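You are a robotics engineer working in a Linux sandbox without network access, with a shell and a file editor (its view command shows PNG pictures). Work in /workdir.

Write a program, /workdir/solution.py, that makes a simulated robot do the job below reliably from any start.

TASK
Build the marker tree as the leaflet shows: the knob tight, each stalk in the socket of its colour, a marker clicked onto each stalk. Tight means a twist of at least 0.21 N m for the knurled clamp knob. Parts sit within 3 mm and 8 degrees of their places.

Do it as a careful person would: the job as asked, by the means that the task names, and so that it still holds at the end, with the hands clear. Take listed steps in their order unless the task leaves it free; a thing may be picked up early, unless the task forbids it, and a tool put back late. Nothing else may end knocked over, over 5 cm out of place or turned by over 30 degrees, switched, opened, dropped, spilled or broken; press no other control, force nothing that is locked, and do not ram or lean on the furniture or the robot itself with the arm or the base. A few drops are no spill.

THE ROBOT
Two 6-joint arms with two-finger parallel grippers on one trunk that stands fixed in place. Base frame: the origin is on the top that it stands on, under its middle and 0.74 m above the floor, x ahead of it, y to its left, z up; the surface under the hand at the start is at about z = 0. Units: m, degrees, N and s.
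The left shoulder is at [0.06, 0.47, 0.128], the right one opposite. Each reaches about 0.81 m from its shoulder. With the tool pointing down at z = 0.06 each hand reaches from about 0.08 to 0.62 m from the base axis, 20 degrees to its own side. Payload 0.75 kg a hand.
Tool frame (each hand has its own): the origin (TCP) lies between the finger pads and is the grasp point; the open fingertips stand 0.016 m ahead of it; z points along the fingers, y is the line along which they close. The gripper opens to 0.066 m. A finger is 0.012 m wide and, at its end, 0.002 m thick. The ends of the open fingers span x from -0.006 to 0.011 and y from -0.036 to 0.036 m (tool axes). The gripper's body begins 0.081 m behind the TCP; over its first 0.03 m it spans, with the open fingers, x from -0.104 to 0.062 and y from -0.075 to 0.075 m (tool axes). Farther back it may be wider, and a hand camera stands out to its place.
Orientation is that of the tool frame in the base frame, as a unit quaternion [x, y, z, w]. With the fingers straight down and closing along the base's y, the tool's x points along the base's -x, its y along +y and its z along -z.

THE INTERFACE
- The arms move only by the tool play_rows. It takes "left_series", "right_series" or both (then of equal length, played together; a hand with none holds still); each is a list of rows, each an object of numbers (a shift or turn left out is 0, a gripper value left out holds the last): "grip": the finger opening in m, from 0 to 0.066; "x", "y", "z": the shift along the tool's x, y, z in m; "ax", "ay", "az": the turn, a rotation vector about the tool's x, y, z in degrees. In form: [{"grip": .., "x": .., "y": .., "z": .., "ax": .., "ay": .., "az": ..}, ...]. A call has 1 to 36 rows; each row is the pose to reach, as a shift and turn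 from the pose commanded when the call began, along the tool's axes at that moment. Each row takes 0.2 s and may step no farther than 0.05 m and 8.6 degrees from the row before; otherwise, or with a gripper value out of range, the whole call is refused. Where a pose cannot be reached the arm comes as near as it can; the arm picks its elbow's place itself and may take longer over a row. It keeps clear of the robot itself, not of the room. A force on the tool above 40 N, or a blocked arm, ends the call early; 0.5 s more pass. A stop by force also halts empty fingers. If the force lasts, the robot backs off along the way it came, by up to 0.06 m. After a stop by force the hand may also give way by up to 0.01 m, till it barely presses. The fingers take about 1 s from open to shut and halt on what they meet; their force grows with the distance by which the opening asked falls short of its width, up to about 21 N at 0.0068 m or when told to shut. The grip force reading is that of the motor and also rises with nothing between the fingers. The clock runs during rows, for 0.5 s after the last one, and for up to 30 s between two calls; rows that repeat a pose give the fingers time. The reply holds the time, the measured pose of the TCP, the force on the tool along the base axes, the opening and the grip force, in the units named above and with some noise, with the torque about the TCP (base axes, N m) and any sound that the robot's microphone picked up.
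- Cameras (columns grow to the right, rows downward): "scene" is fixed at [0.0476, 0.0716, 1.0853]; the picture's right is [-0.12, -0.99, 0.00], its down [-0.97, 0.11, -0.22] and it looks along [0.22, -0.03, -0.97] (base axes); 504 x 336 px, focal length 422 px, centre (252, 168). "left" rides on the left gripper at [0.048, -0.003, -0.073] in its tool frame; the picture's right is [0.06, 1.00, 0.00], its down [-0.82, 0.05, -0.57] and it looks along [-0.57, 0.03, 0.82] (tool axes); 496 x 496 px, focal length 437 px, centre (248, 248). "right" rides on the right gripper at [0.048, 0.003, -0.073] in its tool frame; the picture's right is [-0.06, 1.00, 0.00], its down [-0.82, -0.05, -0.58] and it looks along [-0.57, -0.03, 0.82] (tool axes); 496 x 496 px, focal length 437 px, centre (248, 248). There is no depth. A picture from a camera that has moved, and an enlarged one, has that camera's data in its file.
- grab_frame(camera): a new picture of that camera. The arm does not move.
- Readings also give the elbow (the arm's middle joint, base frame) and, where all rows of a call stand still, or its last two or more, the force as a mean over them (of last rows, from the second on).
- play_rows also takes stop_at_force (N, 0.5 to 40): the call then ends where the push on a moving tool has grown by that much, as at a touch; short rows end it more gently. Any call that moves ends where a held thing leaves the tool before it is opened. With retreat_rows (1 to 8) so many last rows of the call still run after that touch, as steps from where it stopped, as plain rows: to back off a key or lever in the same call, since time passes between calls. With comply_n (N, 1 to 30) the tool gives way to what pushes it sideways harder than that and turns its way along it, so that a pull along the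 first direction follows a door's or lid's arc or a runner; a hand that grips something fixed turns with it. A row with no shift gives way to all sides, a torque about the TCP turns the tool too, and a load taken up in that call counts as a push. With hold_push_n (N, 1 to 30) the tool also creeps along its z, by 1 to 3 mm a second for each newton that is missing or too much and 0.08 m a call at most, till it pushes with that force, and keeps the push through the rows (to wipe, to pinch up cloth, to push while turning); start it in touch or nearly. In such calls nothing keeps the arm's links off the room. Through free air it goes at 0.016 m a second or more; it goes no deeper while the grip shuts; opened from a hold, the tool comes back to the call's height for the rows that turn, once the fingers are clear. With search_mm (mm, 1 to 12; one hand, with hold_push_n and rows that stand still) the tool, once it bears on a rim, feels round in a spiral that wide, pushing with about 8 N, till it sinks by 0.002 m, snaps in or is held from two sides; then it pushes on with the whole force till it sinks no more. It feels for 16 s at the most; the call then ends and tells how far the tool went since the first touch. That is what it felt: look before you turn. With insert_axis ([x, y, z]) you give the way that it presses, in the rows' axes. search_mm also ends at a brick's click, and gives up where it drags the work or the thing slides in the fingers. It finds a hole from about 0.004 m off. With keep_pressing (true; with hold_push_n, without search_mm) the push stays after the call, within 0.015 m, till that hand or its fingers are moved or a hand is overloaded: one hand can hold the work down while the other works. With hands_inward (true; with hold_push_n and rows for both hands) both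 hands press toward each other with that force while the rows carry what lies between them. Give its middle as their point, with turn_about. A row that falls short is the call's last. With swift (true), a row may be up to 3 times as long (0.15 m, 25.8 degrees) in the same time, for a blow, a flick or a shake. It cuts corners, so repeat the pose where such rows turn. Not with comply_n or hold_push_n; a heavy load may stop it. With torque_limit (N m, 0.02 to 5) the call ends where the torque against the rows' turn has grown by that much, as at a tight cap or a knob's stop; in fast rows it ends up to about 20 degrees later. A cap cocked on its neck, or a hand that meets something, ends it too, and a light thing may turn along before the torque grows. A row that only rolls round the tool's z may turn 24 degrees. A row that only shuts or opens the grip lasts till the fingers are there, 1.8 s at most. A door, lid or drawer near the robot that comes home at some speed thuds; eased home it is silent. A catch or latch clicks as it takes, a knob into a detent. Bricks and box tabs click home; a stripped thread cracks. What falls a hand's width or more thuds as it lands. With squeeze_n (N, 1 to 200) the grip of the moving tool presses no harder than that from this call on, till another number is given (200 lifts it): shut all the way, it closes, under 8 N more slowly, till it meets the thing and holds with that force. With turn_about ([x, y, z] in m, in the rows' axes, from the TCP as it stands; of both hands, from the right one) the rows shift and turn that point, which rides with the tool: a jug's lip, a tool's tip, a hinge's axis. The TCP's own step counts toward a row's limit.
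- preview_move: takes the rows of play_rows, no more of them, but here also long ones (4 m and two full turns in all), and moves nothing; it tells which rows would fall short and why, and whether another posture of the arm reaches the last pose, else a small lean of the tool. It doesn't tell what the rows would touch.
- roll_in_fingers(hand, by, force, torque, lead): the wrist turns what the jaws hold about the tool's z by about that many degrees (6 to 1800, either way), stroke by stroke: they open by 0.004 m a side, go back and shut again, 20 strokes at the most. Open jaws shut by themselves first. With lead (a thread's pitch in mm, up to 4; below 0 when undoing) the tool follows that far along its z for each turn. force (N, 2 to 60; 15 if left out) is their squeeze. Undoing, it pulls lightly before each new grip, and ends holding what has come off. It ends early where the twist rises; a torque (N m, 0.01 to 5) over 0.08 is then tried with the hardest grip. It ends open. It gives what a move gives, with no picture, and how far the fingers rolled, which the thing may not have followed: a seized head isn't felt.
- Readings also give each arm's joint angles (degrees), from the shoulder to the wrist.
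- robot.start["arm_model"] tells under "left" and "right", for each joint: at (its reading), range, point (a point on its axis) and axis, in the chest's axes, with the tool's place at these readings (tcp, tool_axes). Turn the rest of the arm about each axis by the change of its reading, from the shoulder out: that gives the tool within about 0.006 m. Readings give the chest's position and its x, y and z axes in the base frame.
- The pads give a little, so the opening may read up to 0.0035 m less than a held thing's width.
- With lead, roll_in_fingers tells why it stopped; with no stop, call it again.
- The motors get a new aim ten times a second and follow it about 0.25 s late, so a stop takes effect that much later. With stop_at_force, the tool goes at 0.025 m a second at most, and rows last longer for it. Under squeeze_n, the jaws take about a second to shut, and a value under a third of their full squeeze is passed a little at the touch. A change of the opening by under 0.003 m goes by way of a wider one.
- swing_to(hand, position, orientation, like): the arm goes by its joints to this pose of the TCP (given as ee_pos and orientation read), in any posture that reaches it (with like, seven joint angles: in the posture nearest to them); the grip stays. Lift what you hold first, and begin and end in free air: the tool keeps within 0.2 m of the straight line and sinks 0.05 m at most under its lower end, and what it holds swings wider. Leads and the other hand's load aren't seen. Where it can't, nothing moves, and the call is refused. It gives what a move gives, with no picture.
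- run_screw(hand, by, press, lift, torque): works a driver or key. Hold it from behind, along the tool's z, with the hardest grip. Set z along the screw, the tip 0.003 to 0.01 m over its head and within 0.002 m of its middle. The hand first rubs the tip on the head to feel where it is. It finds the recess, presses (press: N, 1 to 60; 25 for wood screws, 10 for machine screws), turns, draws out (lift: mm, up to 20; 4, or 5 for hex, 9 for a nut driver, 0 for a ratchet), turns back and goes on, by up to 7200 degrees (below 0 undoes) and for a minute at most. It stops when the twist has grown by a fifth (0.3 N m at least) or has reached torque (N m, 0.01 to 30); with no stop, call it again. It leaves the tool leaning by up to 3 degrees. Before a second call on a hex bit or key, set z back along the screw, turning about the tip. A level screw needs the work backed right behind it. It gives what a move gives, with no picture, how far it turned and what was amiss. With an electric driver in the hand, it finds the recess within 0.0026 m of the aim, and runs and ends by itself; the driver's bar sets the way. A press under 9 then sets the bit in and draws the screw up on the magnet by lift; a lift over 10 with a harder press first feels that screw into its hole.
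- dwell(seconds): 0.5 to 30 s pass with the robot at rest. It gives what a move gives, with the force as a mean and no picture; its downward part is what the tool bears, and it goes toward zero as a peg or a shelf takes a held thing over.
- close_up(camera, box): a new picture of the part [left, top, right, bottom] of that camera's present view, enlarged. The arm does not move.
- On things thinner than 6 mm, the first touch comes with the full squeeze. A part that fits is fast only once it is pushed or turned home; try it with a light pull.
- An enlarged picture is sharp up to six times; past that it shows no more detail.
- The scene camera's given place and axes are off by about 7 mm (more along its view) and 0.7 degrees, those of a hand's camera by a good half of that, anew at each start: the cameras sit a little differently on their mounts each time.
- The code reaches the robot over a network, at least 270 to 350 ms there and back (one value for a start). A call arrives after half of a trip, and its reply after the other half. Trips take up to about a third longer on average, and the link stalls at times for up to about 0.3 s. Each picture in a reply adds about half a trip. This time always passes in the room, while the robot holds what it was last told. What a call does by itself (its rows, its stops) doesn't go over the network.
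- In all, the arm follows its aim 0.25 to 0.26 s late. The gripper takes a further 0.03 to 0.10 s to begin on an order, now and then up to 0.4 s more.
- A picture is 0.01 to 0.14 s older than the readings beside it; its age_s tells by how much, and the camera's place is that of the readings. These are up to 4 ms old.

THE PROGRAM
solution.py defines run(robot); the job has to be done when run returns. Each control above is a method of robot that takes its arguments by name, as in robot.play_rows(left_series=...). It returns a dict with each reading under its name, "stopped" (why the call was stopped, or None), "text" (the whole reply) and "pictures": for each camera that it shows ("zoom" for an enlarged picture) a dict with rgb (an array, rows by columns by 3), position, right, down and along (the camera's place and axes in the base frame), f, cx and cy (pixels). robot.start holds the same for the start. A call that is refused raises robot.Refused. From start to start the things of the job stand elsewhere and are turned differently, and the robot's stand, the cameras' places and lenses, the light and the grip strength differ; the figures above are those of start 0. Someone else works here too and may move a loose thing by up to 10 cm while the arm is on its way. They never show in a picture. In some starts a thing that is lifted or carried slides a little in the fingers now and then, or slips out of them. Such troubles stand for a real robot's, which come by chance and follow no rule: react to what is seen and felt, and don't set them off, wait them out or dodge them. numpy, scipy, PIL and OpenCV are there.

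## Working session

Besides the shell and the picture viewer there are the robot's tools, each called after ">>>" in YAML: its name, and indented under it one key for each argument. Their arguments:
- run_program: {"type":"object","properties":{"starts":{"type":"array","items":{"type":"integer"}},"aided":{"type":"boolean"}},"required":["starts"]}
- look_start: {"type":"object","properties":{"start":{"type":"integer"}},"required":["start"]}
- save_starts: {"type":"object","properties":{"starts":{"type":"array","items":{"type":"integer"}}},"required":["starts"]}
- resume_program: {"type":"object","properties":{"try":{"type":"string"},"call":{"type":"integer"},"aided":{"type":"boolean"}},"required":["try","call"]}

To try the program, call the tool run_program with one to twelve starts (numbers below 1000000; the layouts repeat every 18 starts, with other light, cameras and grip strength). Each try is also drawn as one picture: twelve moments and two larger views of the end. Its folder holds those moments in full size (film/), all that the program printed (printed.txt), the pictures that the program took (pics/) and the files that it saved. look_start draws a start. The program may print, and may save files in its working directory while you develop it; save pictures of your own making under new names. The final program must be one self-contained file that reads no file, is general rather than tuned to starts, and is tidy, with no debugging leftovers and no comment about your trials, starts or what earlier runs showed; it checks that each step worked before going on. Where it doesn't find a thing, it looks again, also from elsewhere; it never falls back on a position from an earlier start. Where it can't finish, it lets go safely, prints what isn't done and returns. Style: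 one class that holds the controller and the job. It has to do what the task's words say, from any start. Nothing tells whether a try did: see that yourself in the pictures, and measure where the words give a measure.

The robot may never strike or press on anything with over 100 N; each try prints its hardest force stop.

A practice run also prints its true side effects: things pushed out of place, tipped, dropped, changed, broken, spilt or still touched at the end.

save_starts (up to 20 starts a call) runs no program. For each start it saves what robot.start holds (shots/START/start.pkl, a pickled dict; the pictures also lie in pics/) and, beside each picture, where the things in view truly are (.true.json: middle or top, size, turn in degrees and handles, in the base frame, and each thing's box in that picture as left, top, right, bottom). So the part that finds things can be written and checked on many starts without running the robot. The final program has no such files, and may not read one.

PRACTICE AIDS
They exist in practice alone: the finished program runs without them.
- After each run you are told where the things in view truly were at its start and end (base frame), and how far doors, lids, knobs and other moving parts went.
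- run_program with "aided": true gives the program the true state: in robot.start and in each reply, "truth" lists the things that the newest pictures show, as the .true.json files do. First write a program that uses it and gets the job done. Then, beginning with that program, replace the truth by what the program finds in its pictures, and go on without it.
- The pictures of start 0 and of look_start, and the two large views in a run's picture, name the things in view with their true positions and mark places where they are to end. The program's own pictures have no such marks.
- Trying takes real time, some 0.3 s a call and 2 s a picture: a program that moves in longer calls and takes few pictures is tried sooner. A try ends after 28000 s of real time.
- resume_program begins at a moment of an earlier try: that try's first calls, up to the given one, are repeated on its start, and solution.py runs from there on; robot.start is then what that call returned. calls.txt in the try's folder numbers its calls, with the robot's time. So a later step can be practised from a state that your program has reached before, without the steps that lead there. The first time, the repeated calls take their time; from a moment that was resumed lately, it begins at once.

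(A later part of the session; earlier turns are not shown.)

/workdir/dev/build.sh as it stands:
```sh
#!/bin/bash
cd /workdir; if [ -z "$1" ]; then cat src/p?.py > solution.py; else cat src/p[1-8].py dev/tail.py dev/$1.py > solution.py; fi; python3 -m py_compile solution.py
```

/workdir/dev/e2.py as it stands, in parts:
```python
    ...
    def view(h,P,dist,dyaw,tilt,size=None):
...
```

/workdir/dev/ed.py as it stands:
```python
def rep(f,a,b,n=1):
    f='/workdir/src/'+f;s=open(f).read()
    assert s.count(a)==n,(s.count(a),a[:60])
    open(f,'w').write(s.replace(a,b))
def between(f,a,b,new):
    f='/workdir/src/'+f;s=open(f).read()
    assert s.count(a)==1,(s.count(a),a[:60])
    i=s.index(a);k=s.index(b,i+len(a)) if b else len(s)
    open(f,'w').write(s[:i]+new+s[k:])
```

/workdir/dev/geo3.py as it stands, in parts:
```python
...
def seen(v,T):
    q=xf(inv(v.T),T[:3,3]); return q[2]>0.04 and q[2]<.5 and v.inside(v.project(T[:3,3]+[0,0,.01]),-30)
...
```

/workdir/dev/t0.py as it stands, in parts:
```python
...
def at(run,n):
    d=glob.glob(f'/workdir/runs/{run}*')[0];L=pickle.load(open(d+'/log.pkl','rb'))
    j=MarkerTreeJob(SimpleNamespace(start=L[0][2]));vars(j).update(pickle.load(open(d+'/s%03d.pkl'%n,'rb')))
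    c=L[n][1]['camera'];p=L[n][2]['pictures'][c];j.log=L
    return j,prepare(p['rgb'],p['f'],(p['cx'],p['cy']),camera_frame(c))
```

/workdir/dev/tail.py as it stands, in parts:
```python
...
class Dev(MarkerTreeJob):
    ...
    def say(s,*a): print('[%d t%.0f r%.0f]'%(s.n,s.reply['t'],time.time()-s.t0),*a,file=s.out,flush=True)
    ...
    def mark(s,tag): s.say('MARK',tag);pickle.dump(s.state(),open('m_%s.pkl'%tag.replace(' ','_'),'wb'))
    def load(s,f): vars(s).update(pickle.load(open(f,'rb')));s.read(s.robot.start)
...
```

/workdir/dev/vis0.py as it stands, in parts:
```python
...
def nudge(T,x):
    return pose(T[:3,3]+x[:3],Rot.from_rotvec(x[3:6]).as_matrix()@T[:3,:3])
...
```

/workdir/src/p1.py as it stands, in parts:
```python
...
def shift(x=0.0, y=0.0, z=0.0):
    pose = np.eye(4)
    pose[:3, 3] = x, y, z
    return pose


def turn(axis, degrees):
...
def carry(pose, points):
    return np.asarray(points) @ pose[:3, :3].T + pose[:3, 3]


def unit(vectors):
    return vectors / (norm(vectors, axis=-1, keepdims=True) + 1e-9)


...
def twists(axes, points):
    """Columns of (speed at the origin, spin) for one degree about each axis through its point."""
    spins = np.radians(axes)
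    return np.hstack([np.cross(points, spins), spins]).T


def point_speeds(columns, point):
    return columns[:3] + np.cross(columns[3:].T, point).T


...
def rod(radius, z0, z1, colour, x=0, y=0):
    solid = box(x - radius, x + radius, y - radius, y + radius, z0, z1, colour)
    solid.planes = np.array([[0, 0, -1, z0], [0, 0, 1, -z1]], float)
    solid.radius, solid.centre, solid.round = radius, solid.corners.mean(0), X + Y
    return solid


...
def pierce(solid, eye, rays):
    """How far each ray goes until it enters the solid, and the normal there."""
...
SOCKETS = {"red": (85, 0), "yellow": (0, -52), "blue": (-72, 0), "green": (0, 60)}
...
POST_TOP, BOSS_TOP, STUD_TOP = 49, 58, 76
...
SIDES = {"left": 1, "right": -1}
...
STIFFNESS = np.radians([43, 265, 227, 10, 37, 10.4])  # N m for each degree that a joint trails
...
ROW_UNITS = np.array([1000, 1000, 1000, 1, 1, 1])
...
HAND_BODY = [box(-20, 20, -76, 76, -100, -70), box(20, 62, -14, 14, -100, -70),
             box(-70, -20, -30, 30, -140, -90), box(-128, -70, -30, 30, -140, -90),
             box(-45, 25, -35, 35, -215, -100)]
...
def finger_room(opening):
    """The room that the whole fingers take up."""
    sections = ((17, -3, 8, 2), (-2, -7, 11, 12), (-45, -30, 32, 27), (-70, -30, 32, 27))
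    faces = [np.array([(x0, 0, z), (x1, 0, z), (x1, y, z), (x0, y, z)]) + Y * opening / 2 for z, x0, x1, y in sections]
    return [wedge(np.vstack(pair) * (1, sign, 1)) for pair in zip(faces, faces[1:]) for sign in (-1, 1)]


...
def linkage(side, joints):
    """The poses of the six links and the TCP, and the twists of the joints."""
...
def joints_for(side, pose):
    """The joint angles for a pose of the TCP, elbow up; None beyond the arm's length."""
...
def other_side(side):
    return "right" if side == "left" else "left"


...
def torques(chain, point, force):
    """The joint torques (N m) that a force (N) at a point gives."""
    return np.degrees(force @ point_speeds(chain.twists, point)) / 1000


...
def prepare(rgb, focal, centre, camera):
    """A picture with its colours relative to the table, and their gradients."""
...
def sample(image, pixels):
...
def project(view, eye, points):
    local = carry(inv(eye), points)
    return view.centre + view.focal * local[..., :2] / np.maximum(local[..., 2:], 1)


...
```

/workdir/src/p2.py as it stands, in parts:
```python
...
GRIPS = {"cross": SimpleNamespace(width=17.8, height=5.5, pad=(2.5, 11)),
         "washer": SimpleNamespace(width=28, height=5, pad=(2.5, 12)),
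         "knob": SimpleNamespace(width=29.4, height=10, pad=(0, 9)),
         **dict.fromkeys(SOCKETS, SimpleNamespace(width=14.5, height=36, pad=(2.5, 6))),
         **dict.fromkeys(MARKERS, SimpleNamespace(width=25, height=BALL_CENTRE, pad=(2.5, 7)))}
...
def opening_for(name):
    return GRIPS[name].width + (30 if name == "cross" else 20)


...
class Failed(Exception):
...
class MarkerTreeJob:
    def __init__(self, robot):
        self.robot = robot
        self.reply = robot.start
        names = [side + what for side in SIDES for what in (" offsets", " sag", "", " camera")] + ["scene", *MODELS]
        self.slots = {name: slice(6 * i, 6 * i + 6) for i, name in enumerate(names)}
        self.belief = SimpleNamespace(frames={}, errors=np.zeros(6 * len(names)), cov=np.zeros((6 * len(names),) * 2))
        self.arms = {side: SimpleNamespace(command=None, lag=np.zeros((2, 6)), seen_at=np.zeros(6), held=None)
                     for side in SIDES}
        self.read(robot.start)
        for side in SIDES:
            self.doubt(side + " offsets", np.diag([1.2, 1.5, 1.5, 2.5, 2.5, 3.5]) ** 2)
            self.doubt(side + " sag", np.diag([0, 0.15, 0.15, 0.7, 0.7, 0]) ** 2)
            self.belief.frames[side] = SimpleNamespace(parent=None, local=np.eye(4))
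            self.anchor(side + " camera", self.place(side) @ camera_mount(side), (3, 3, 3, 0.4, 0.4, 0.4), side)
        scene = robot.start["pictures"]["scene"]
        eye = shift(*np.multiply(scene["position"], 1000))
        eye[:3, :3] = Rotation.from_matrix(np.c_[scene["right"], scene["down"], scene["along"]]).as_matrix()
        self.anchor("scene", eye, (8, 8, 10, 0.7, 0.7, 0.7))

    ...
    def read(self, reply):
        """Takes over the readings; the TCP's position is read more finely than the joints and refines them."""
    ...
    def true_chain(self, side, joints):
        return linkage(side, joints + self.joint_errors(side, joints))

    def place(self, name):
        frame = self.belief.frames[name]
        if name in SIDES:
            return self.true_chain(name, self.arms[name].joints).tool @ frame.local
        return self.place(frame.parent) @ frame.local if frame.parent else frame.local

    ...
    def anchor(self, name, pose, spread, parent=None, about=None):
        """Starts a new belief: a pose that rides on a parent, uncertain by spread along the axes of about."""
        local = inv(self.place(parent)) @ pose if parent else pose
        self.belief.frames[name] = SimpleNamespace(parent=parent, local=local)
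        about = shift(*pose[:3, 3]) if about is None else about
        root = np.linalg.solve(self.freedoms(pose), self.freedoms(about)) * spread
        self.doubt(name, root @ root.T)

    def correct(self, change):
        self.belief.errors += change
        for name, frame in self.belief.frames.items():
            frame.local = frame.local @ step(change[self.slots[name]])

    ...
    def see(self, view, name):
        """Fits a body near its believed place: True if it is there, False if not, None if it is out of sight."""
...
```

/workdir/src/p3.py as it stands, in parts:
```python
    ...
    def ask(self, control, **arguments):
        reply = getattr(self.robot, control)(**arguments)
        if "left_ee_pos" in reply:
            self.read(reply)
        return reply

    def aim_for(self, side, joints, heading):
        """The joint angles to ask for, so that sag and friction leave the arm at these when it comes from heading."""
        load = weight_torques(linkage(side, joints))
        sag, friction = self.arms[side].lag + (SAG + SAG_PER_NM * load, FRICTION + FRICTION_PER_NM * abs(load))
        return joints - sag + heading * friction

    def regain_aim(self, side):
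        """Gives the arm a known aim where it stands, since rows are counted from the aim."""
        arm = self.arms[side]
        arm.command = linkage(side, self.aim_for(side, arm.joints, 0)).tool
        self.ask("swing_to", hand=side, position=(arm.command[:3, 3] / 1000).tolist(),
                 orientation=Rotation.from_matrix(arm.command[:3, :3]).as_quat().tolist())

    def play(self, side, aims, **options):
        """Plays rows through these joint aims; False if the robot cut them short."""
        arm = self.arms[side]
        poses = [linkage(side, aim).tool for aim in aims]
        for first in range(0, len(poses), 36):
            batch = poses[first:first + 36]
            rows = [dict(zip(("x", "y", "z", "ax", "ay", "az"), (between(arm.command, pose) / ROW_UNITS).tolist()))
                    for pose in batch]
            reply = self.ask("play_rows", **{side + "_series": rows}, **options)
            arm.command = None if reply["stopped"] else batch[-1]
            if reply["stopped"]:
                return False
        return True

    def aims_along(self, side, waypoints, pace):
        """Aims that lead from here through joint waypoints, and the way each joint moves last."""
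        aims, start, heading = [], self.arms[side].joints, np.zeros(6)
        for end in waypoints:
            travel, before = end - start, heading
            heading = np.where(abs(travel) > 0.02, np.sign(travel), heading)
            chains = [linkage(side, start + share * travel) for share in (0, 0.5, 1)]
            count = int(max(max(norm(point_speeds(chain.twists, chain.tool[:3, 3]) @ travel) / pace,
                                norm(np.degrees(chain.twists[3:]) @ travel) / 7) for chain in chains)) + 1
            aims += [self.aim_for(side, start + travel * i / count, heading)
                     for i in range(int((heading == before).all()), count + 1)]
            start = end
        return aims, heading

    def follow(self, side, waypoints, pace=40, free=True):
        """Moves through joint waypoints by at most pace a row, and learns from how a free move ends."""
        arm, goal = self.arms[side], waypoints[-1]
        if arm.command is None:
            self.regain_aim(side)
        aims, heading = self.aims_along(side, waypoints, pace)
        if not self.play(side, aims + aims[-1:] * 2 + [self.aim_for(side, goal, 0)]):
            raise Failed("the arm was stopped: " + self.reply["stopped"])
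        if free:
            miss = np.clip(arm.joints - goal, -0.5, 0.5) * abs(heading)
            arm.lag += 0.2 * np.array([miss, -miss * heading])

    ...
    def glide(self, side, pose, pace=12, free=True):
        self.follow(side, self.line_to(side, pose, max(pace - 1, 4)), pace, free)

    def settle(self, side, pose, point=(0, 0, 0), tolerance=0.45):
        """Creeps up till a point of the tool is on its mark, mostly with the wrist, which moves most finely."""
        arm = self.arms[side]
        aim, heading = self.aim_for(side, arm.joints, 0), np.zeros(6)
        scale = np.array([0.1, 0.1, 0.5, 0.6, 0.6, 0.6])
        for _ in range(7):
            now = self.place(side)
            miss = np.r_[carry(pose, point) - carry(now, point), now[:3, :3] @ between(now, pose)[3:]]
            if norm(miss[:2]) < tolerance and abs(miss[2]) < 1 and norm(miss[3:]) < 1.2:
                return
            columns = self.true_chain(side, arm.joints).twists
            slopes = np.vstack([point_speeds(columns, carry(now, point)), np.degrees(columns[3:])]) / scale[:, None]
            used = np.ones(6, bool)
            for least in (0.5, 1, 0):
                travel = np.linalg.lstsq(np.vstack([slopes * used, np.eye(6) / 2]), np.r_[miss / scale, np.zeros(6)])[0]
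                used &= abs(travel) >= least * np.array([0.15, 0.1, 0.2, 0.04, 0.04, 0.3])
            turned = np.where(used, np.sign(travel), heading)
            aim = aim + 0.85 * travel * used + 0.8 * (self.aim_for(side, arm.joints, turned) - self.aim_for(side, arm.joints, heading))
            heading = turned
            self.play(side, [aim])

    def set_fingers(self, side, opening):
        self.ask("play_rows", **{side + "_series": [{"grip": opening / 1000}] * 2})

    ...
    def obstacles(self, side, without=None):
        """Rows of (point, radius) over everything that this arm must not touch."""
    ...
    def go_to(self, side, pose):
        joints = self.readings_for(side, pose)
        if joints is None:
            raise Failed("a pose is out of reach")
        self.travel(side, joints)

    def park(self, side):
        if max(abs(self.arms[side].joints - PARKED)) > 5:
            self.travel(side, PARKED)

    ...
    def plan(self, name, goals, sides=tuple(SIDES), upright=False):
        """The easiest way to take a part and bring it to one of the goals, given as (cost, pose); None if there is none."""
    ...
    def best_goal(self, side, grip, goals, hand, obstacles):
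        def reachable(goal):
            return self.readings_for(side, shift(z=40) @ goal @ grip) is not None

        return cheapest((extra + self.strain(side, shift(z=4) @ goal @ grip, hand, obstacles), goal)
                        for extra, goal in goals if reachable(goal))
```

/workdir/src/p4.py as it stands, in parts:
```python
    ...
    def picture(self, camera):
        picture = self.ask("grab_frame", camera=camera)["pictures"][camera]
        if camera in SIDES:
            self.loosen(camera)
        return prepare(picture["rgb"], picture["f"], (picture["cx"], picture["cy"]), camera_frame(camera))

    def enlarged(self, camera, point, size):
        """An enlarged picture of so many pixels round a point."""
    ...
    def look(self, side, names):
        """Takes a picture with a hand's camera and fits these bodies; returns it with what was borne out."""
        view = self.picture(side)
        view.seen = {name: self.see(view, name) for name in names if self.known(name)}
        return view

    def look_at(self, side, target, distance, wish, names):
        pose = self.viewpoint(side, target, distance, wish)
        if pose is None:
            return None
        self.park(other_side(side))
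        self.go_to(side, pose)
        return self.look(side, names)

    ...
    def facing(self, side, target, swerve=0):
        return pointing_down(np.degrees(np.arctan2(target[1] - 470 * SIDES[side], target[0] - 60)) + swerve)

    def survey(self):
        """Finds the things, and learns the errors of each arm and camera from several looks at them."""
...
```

View /workdir/start0/pics/000_scene.png

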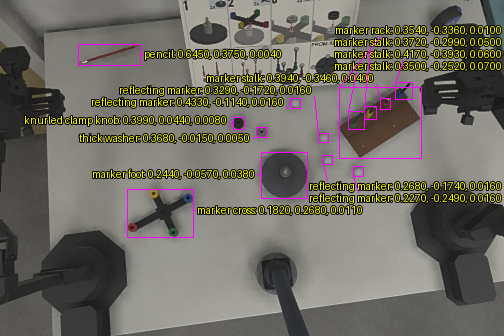

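```bash
cd /workdir; ls -la v | head -60; cat runs/008_start13/calls.txt | head -8; cat shots/0/pics/000_scene.true.json | head -c 2500
```

```text
total 5920
drwxr-xr-x  2 agent agent    4096 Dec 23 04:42 .
drwxr-xr-x 10 agent agent    4096 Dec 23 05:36 ..
-rw-r--r--  1 agent agent  962987 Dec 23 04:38 a.png
-rw-r--r--  1 agent agent  581176 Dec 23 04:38 b.png
-rw-r--r--  1 agent agent   55143 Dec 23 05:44 m.png
-rw-r--r--  1 agent agent 2295684 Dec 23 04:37 scenes0.png
-rw-r--r--  1 agent agent 2147929 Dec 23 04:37 scenes1.png
1 0.9 s swing_to
2 4.5 s play_rows
3 5.5 s swing_to
4 9.4 s play_rows
5 9.7 s grab_frame
6 10.2 s close_up
7 10.7 s close_up
8 11.1 s close_up
{"time_s": 0.0, "things": [{"name": "marker foot", "centre": [0.244, -0.057, 0.038], "size": [0.12, 0.12, 0.076], "yaw": 165.0, "tilt": 0, "foot_top_z": [0.0, 0.076], "box": [261, 152, 307, 198]}, {"name": "marker cross", "centre": [0.182, 0.268, 0.011], "size": [0.179, 0.134, 0.022], "yaw": 111.0, "tilt": 0, "foot_top_z": [0.0, 0.022], "box": [127, 189, 193, 237]}, {"name": "thick washer", "centre": [0.368, -0.015, 0.005], "size": [0.028, 0.027, 0.009], "yaw": 161.0, "tilt": 0, "foot_top_z": [0.0, 0.009], "box": [256, 127, 267, 137]}, {"name": "marker stalk", "centre": [0.394, -0.346, 0.04], "size": [0.015, 0.015, 0.068], "yaw": -64.0, "tilt": 0, "foot_top_z": [0.006, 0.075], "box": [380, 98, 390, 109]}, {"name": "marker stalk", "centre": [0.35, -0.252, 0.07], "size": [0.015, 0.015, 0.128], "yaw": -64.0, "tilt": 0, "foot_top_z": [0.006, 0.135], "box": [348, 111, 364, 129]}, {"name": "marker stalk", "centre": [0.417, -0.393, 0.06], "size": [0.015, 0.015, 0.109], "yaw": -64.0, "tilt": 0, "foot_top_z": [0.006, 0.115], "box": [395, 82, 412, 99]}, {"name": "marker stalk", "centre": [0.372, -0.299, 0.05], "size":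 [0.015, 0.015, 0.089], "yaw": -64.0, "tilt": 0, "foot_top_z": [0.006, 0.095], "box": [364, 106, 376, 119]}, {"name": "knurled clamp knob", "centre": [0.399, 0.044, 0.008], "size": [0.03, 0.03, 0.016], "yaw": 118.0, "tilt": 0, "foot_top_z": [0.0, 0.016], "box": [233, 117, 244, 129]}, {"name": "reflecting marker", "centre": [0.268, -0.174, 0.016], "size": [0.025, 0.025, 0.033], "yaw": 120.0, "tilt": 0, "foot_top_z": [0.0, 0.033], "box": [323, 155, 332, 164]}, {"name": "reflecting marker", "centre": [0.329, -0.172, 0.016], "size": [0.025, 0.025, 0.033], "yaw": 153.0, "tilt": 0, "foot_top_z": [0.0, 0.033], "box": [318, 133, 328, 142]}, {"name": "reflecting marker", "centre": [0.433, -0.114, 0.016], "size": [0.025, 0.025, 0.033], "yaw": 125.0, "tilt": 0, "foot_top_z": [0.0, 0.033], "box": [290, 98, 300, 108]}, {"name": "reflecting marker", "centre": [0.227, -0.249, 0.016], "size": [0.025, 0.025, 0.033], "yaw": 24.0, "tilt": 0, "foot_top_z": [0.0, 0.033], "box": [353, 166, 363, 176]}, {"name": "marker rack", "centre": [0.354, -0.336, 0.01], "size": [0.204, 0.1, 0.02], "yaw": -64.0, "tilt": 0, "foot_top_z": [0.0, 0.02], "box": [339, 87, 421, 158]}, {"name": "pencil", "centre": [0.645, 0.375, 0.004], "size": [0.172, 0.008, 0.008], "yaw": -78.0, "tilt": 0, "foot_top_z": [0.0, 0.008], "box": [78, 44, 140, 65]}]}
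```

```bash
cd /workdir; python3 - <<'E'
import cv2
im=cv2.imread('runs/008_start13/o014.jpg');print(im.shape)
E
cat runs/008_start13/calls.txt | sed -n 8,16p; ls runs/008_start13/pics | head -30
```

```text
(1008, 1512, 3)
8 11.1 s close_up
9 11.6 s close_up
10 12.1 s close_up
11 12.5 s close_up
12 12.9 s close_up
13 13.4 s close_up
14 13.9 s close_up
15 46.1 s play_rows
16 46.5 s grab_frame
000_left.json
000_left.png
000_right.json
000_right.png
000_scene.json
000_scene.png
006_scene.json
006_scene.png
007_zoom.json
007_zoom.png
008_zoom.json
008_zoom.png
009_zoom.json
009_zoom.png
010_zoom.json
010_zoom.png
011_zoom.json
011_zoom.png
012_zoom.json
012_zoom.png
013_zoom.json
013_zoom.png
014_zoom.json
014_zoom.png
015_zoom.json
015_zoom.png
018_right.json
018_right.png
020_right.json
020_right.png
```

```bash
cd /workdir; python3 - <<'E'
import cv2
im=cv2.imread('runs/008_start13/o014.jpg');
cv2.imwrite('v/m.png',cv2.resize(im[0:330,480:1200],None,fx=2,fy=2,interpolation=cv2.INTER_CUBIC))
E
```

```text
(no output)
```

View /workdir/v/m.png

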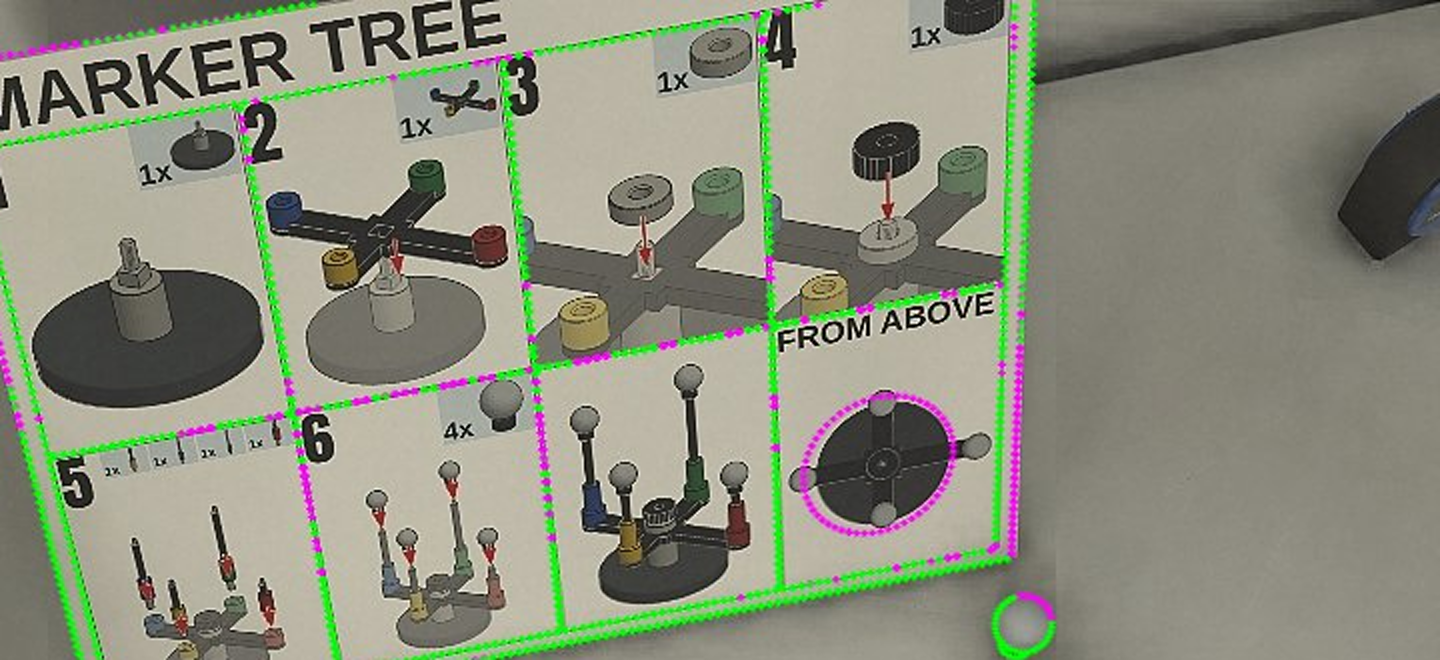

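```bash
cd /workdir; for d in runs/007* runs/008*; do echo $d $(stat -c '%y' $d/solution.py | cut -c12-19) $(stat -c '%y' $d/log.pkl | cut -c12-19) $(tail -1 $d/calls.txt); done; grep -n "text" -m1 dev/tail.py; python3 - <<'E'
import pickle
L=pickle.load(open('/workdir/runs/008_start13/log.pkl','rb'))
print(L[17][2]['text']); print([ (t['name'],t['centre']) for t in L[18][2]['truth']][:3] if isinstance(L[18][2]['truth'],list) else L[18][2]['truth'])
E
```

```text
runs/007_start12 05:08:05 05:08:24 12 9.9 s close_up
runs/007_start16 05:08:31 05:08:51 12 9.8 s close_up
runs/007_start3 05:08:06 05:08:24 12 9.3 s close_up
runs/007_start5 05:08:05 05:08:23 12 8.3 s close_up
runs/007_start7 05:08:06 05:08:24 12 9.1 s close_up
runs/007_start9 05:08:31 05:08:51 12 9.9 s close_up
runs/008_start13 05:37:08 05:42:27 181 383.8 s play_rows
runs/008_start16 05:37:09 05:43:00 183 398.4 s play_rows
24:        x=[l for l in r['text'].split('\n') if not l.startswith(('left_','right_','chest','t:','left joints','right joints'))]
t: 51.0
left_ee_pos: [0.2465, 0.5769, 0.2884]
left_orientation: [-0.256, 0.966, 0.006, 0.026]
left_force: [-1.0, -1.1, -0.7]
left_ft_torque: [-0.01, -0.02, -0.06]
left_gripper_width: 0.0661
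left_grip_force: 0.0
left_joint angles: [-29.9, -27.9, 0.0, 105.1, 0.1, 99.9, -0.2]
left_elbow: [-0.016, 0.4261, 0.4208]
right_ee_pos: [0.2433, -0.0095, 0.1762]
right_orientation: [0.921, -0.389, -0.03, -0.011]
right_force: [3.1, 5.8, 1.4]
right_ft_torque: [0.01, -0.08, -0.04]
right_gripper_width: 0.0661
right_grip_force: 0.1
right_joint angles: [66.9, 27.5, 0.0, 60.8, 3.3, 90.5, -67.2]
right_elbow: [0.1349, -0.2941, 0.367]
right joints allow a turn about the tool's z of: [240.0, -100.0]
chest position: [-0.0001, -0.0001, 0.1282]
chest axes: [[1.0, 0.0, 0.0], [0.0, 1.0, 0.0], [0.0, 0.0, 1.0]]
[('marker foot', [0.199, 0.024, 0.038]), ('marker cross', [0.248, 0.407, 0.011]), ('thick washer', [0.329, 0.25, 0.005])]
```

```bash
cd /workdir; export OMP_NUM_THREADS=1 OPENBLAS_NUM_THREADS=1; cat > dev/t10.py <<'E'
exec(open('/workdir/dev/t0.py').read())
def boss_turn(j,view):
    foot, eye = j.place("foot"), j.place(view.camera)
    x, y = np.meshgrid(*[np.arange(-9, 9.1, 0.2)] * 2)
    points = carry(foot, np.dstack([x, y, np.full_like(x, BOSS_TOP - 0.4)]))
    patch = sample(view.tone, project(view, eye, points))[..., 0]
    down, right = np.gradient(cv2.GaussianBlur(patch, (0, 0), 1.5))
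    origin = carry(inv(foot), eye[:3, 3])
    rays = unit(carry(inv(foot), points).reshape(-1, 3) - origin)
    hidden = np.isfinite(pierce(rod(5, BOSS_TOP-1, STUD_TOP + 1, "metal"), origin, rays)[0]).reshape(x.shape)
    slopes = (right + 1j * down)[~hidden & (np.hypot(x, y) < 8)]
    vote = (slopes ** 4 / (abs(slopes) ** 2 + 1e-12)).sum() / (abs(slopes) ** 2).sum()
    return np.degrees(np.angle(vote)) / 4, abs(vote), patch*np.where(hidden|(np.hypot(x,y)>8),.8,1)
ims=[]
for run in ('008_start13','008_start16'):
    L=pickle.load(open(f'/workdir/runs/{run}/log.pkl','rb'))
    for n,(c,kw,r) in enumerate(L):
        if c=='close_up' and kw['camera']!='scene':
            j,v=at(run,n-1);j.see(v,'foot');p=r['pictures']['zoom'];z=prepare(p['rgb'],p['f'],(p['cx'],p['cy']),v.camera)
            y0=np.degrees(np.arctan2(*j.place('foot')[1::-1,0]));t=[t['yaw'] for t in r['truth'] if t['name']=='marker foot'][0]
            for vv in (v,z):
                a,q,patch=boss_turn(j,vv);print(run,n,'%.1f %.2f'%((y0+a)%90,q),t%90);ims.append(cv2.resize(patch/patch.max()*255,(360,360)))
cv2.imwrite('/workdir/v/m.png',np.vstack([np.hstack(ims[:4]),np.hstack(ims[4:])]))
E
python3 dev/t10.py
```

```text
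008_start13 34 8.1 0.69 9.0
008_start13 34 9.4 0.77 9.0
008_start13 37 9.2 0.82 9.0
008_start13 37 9.5 0.86 9.0
008_start16 34 76.1 0.70 75.0
008_start16 34 75.7 0.73 75.0
008_start16 37 74.2 0.80 75.0
008_start16 37 75.0 0.83 75.0[ WARN:0@1.840] global loadsave.cpp:1063 imwrite_ Unsupported depth image for selected encoder is fallbacked to CV_8U.
```

View /workdir/v/m.png

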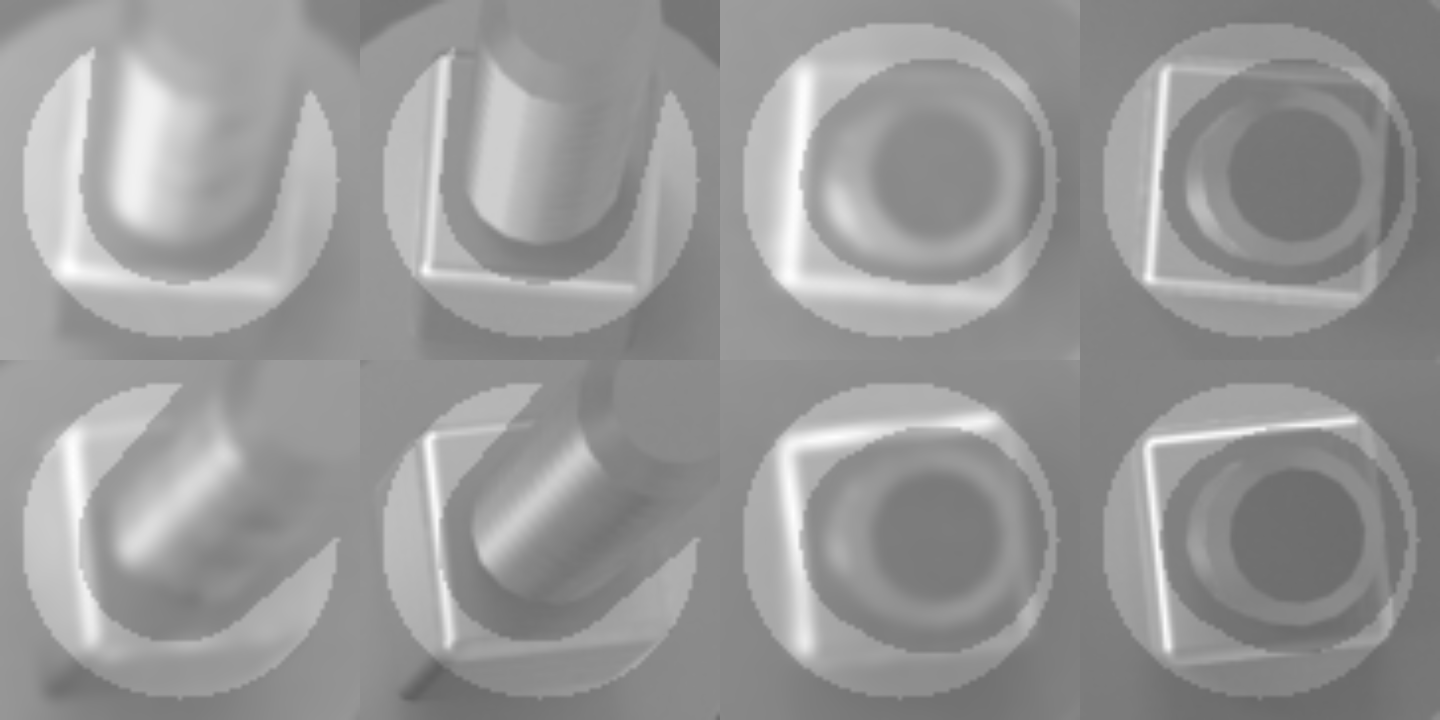

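```bash
cd /workdir; export PYTHONPATH=/workdir/dev; python3 - <<'E'
from ed import *
rep('p2.py','''        self.arms = {side: SimpleNamespace(command=None, lag=np.zeros((2, 6)), seen_at=np.zeros(6), held=None)
                     for side in SIDES}''','''        self.arms = {side: SimpleNamespace(aim=None, heading=0, lag=np.zeros((2, 6)), seen_at=np.zeros(6), held=None)
                     for side in SIDES}''')
rep('p2.py','''    def correct(self, change):''','''    def unsettle(self, name, spread):
        """Allows for a body having moved by about so much along its own axes."""
        slot = self.slots[name]
        self.belief.cov[slot, slot] += np.diag(spread) ** 2

    def spin(self, name, angle):
        """Turns a belief about its own axis, and takes that angle as certain."""
        slot, cov = self.slots[name], self.belief.cov
        back = np.kron(np.eye(2), turn(Z, -angle)[:3, :3]) * (1, 1, 1, 1, 1, 0)
        self.belief.frames[name].local = self.belief.frames[name].local @ turn(Z, angle)
        cov[slot] = back @ cov[slot]
        cov[:, slot] = cov[:, slot] @ back.T

    def correct(self, change):''')
between('p3.py','    def regain_aim','    def aims_along','''    def regain_aim(self, side):
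        """Gives the arm a known aim where it stands, since rows are counted from the aim."""
        arm = self.arms[side]
        arm.aim, arm.heading = self.aim_for(side, arm.joints, 0), 0
        pose = linkage(side, arm.aim).tool
        self.ask("swing_to", hand=side, position=(pose[:3, 3] / 1000).tolist(),
                 orientation=Rotation.from_matrix(pose[:3, :3]).as_quat().tolist())

    def play(self, side, aims, **options):
        """Plays rows through these joint aims."""
        arm = self.arms[side]
        for first in range(0, len(aims), 36):
            batch, start = aims[first:first + 36], linkage(side, arm.aim).tool
            rows = [between(start, linkage(side, aim).tool) / ROW_UNITS for aim in batch]
            series = [dict(zip(("x", "y", "z", "ax", "ay", "az"), row.tolist())) for row in rows]
            stopped = self.ask("play_rows", **{side + "_series": series}, **options)["stopped"]
            arm.aim = None if stopped else batch[-1]
            if stopped:
                raise Failed("the arm was stopped: " + stopped)

''')
rep('p3.py','''        if arm.command is None:
            self.regain_aim(side)
        aims, heading = self.aims_along(side, waypoints, pace)
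        if not self.play(side, aims + aims[-1:] * 2 + [self.aim_for(side, goal, 0)]):
            raise Failed("the arm was stopped: " + self.reply["stopped"])
''','''        if arm.aim is None:
            self.regain_aim(side)
        aims, heading = self.aims_along(side, waypoints, pace)
        self.play(side, aims + aims[-1:] * 2 + [self.aim_for(side, goal, 0)])
        arm.heading = 0
''')
between('p3.py','    def settle','    def set_fingers','''    def nudge(self, side, travel, rows=1):
        """Moves the aim on by these joint angles, and across the friction of the joints that turn back."""
        arm = self.arms[side]
        heading = np.where(travel != 0, np.sign(travel), arm.heading)
        start = arm.aim + 0.8 * (self.aim_for(side, arm.joints, heading) - self.aim_for(side, arm.joints, arm.heading))
        arm.heading = heading
        self.play(side, [start + travel * (i + 1) / rows for i in range(rows)])

    def travel_for(self, side, point, motion):
        """Joint angles that shift a point of the tool and turn it; the wrist, which moves most finely, does most."""
        chain = self.true_chain(side, self.arms[side].joints)
        scale = np.array([0.1, 0.1, 0.5, 0.6, 0.6, 0.6])
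        slopes = np.vstack([point_speeds(chain.twists, carry(chain.tool, point)), np.degrees(chain.twists[3:])])
        used = np.ones(6, bool)
        for least in (0.5, 1, 0):
            equations = np.vstack([slopes / scale[:, None] * used, np.eye(6) / 2])
            travel = np.linalg.lstsq(equations, np.r_[motion / scale, np.zeros(6)], rcond=None)[0]
            used &= abs(travel) >= least * np.array([0.15, 0.1, 0.2, 0.04, 0.04, 0.3])
        return travel * used

    def miss(self, side, pose, point):
        """The shift of a point of the tool and the turn, along the base's axes, that would give it this pose."""
        now = self.place(side)
        return np.r_[carry(pose, point) - carry(now, point), now[:3, :3] @ between(now, pose)[3:]]

    def settle(self, side, pose, point=(0, 0, 0), tolerance=0.45):
        """Creeps up till a point of the tool is on its mark; False if it was there already."""
        for count in range(7):
            miss = self.miss(side, pose, point)
            if norm(miss[:2]) < tolerance and abs(miss[2]) < 1 and norm(miss[3:]) < 1.2:
                break
            self.nudge(side, 0.85 * self.travel_for(side, point, miss))
        return count > 0

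    def advance(self, side, motion, pace=2.5):
        """Moves the aim on by a shift of the tool along the base's axes."""
        here = self.place(side)
        travel = joints_for(side, shift(*motion) @ here) - joints_for(side, here)
        self.nudge(side, travel * (abs(travel) > 0.08), int(norm(motion) / pace) + 1)

    def press(self, side, point, force):
        """Presses with a force at a point of the tool, and eases off again."""
        arm = self.arms[side]
        chain, start = self.true_chain(side, arm.joints), arm.joints
        load = torques(chain, carry(chain.tool, point), force) / STIFFNESS
        aim = self.aim_for(side, start, np.sign(load) * (abs(load) > 0.1))
        self.play(side, [aim + share * load for share in (0.25, 0.5, 0.75, 1, 1, 1)])
        self.play(side, [self.aim_for(side, arm.joints, 0)])
        arm.heading = 0

''')
open('/workdir/src/p5.py','w').write('''
    def measure_boss(self, side):
        """Turns the believed foot to its square boss, by the directions of the edges in an enlarged picture."""
        top = carry(self.place("foot"), BOSS_TOP * Z)
        view = self.look_at(side, top, 150, self.facing(side, top) @ turn(Y, 20), ["foot"])
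        if not view or not view.seen["foot"]:
            raise Failed("the foot is not where it was")
        view, foot = self.enlarged(side, top, 124), self.place("foot")
        eye = inv(foot) @ self.place(view.camera)
        x, y = np.meshgrid(*[np.arange(-9, 9.1, 0.2)] * 2)
        points = np.dstack([x, y, np.full_like(x, BOSS_TOP - 0.4)])
        down, right = np.gradient(cv2.GaussianBlur(sample(view.tone, project(view, eye, points))[..., 0], (0, 0), 1.5))
        stud = rod(5, BOSS_TOP - 1, STUD_TOP + 1, "metal")
        clear = np.isinf(pierce(stud, eye[:3, 3], unit(points.reshape(-1, 3) - eye[:3, 3]))[0])
        slopes = (right + 1j * down)[clear.reshape(x.shape) & (np.hypot(x, y) < 8)]
        vote = (slopes ** 4 / (abs(slopes) ** 2 + 1e-12)).sum() / (abs(slopes) ** 2).sum()
        if abs(vote) < 0.3:
            raise Failed("the square boss does not show")
        self.spin("foot", np.degrees(np.angle(vote)) / 4)

    # ------------------------------------------------------------------------------------- handling

    def confirm(self, side, *names):
        view = self.look(side, names)
        for name in names:
            if view.seen[name] is False:
                raise Failed(f"the {name} is not where it was")
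        return view

    def take(self, name, plan):
        side, arm = plan.side, self.arms[plan.side]
        self.park(other_side(side))
        self.set_fingers(side, opening_for(name))
        for back in (100, 30):
            self.go_to(side, self.place(name) @ plan.grip @ shift(z=-back))
            self.confirm(side, name)
        self.glide(side, self.place(name) @ plan.grip)
        self.settle(side, self.place(name) @ plan.grip, tolerance=1)
        self.confirm(side, name)
        self.set_fingers(side, 0)
        if abs(arm.opening + 1.5 - GRIPS[name].width) > 4:
            raise Failed(f"the fingers missed the {name}")
        tool, pose = self.place(side), self.place(name)
        pad = tool @ shift(GRIPS[name].pad[0], 0, GRIPS[name].pad[1])
        held = shift(*-tool[:3, 1] * carry(inv(tool) @ pose, carry(plan.grip, (0, 0, 0)))[1]) @ pose
        arm.held = name
        self.anchor(name, held, (1.2, 0.4, 1.2, 1.2, 2.5, 1.2), side, pad)
        self.glide(side, shift(*pose[:3, 2] * 28) @ tool, 6, False)
        self.confirm(side, name)

    def tool_for(self, name, parent, seat, height):
        """The pose of the TCP that holds a part so high over its seat on the parent."""
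        return self.place(parent) @ shift(z=height) @ seat @ inv(self.belief.frames[name].local)

    def height_over(self, name, parent, seat):
        return (inv(self.place(parent) @ seat) @ self.place(name))[2, 3]

    def line_up(self, side, name, parent, seat, entry):
        self.go_to(side, self.tool_for(name, parent, seat, entry + 40))
        self.confirm(side, name, parent)
        self.glide(side, self.tool_for(name, parent, seat, entry + 8))
        self.confirm(side, name, parent)
        self.glide(side, self.tool_for(name, parent, seat, entry + 3))
        for _ in range(3):
            moved = self.settle(side, self.tool_for(name, parent, seat, entry + 3), self.belief.frames[name].local[:3, 3])
            if not moved:
                break
            self.confirm(side, name, parent)

    def let_go(self, side, name, parent, seat):
        self.set_fingers(side, opening_for(name) - 6)
        self.arms[side].held = None
        self.anchor(name, self.place(parent) @ seat, (0.3, 0.3, 0.5, 0.5, 0.5, 2), parent)
        self.glide(side, self.place(side) @ shift(z=-45), free=False)
''')
E
cat > dev/j2.py <<'E'
def tr(d,*names):
    d.say('TRUTH',*[f"{t['name']} {np.array(t['centre'])*1000} y{t['yaw']} t{t['tilt']};" for t in d.reply.get('truth',[]) if any(n in t['name'] for n in names)])
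def st(d,side,name,parent,seat,tag=''):
    d.say('STATE',tag,between(d.place(parent)@seat,d.place(name)),'F',d.reply[side+'_force'],'open %.1f'%d.arms[side].opening)
def mount(d,name,parent,seats,entry,push,key,**kw):
    goals=[(c,d.place(parent)@s) for c,s in seats]
    p=d.plan(name,goals,**kw);side=p.side;d.say('PLAN',name,side,p.cost,between(np.eye(4),p.grip))
    d.take(name,p);tr(d,key);d.say('open',d.arms[side].opening,between(inv(p.grip),d.belief.frames[name].local))
    goals=[(c,d.place(parent)@s) for c,s in seats]
    g=d.best_goal(side,inv(d.belief.frames[name].local),goals,HAND_BODY+finger_room(opening_for(name)),d.obstacles(side))[1]
    seat=inv(d.place(parent))@g
    d.line_up(side,name,parent,seat,entry);st(d,side,name,parent,seat,'lined');tr(d,key,'foot');d.mark(name+'_lined')
    return side,seat
def lower(d,side,name,parent,seat,key,steps):
    for s in steps:
        d.advance(side,-s*Z);st(d,side,name,parent,seat,'down %d'%s)
    d.look(side,[]);tr(d,key,'foot')
ROUND=lambda T:[(0,T@turn(Z,a)) for a in range(0,360,15)]
def job(d):
    d.survey();d.mark('surveyed')
    d.measure_boss('left');d.say('yaw',np.degrees(np.arctan2(*d.place('foot')[1::-1,0])));tr(d,'foot')
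    seats=[shift(z=POST_TOP)@turn(Z,a) for a in range(0,360,90)]
    seats=[(max(0,max(norm(carry(d.place('foot')@g,(x,y,0))[:2]-(60,-470)) for x,y in SOCKETS.values())-560)/15,g) for g in seats]
    side,seat=mount(d,'cross','foot',seats,27,5,'cross')
    lower(d,side,'cross','foot',seat,'cross',[8,8,4,5,5,4])
    d.let_go(side,'cross','foot',seat);d.look(side,['foot','cross']);tr(d,'cross','foot');d.mark('cross')
    side,seat=mount(d,'washer','cross',ROUND(shift(z=10)),17,5,'washer')
    lower(d,side,'washer','cross',seat,'washer',[8,8,6])
    d.let_go(side,'washer','cross',seat);d.look(side,['cross','washer']);tr(d,'washer','foot');d.mark('washer')
    side,seat=mount(d,'knob','cross',ROUND(shift(z=19)),8,5,'knob',upright=True)
    lower(d,side,'knob','cross',seat,'knob',[4,3])
    d.mark('knob_on')
E
bash dev/build.sh j2
```

```text
(no output)
```

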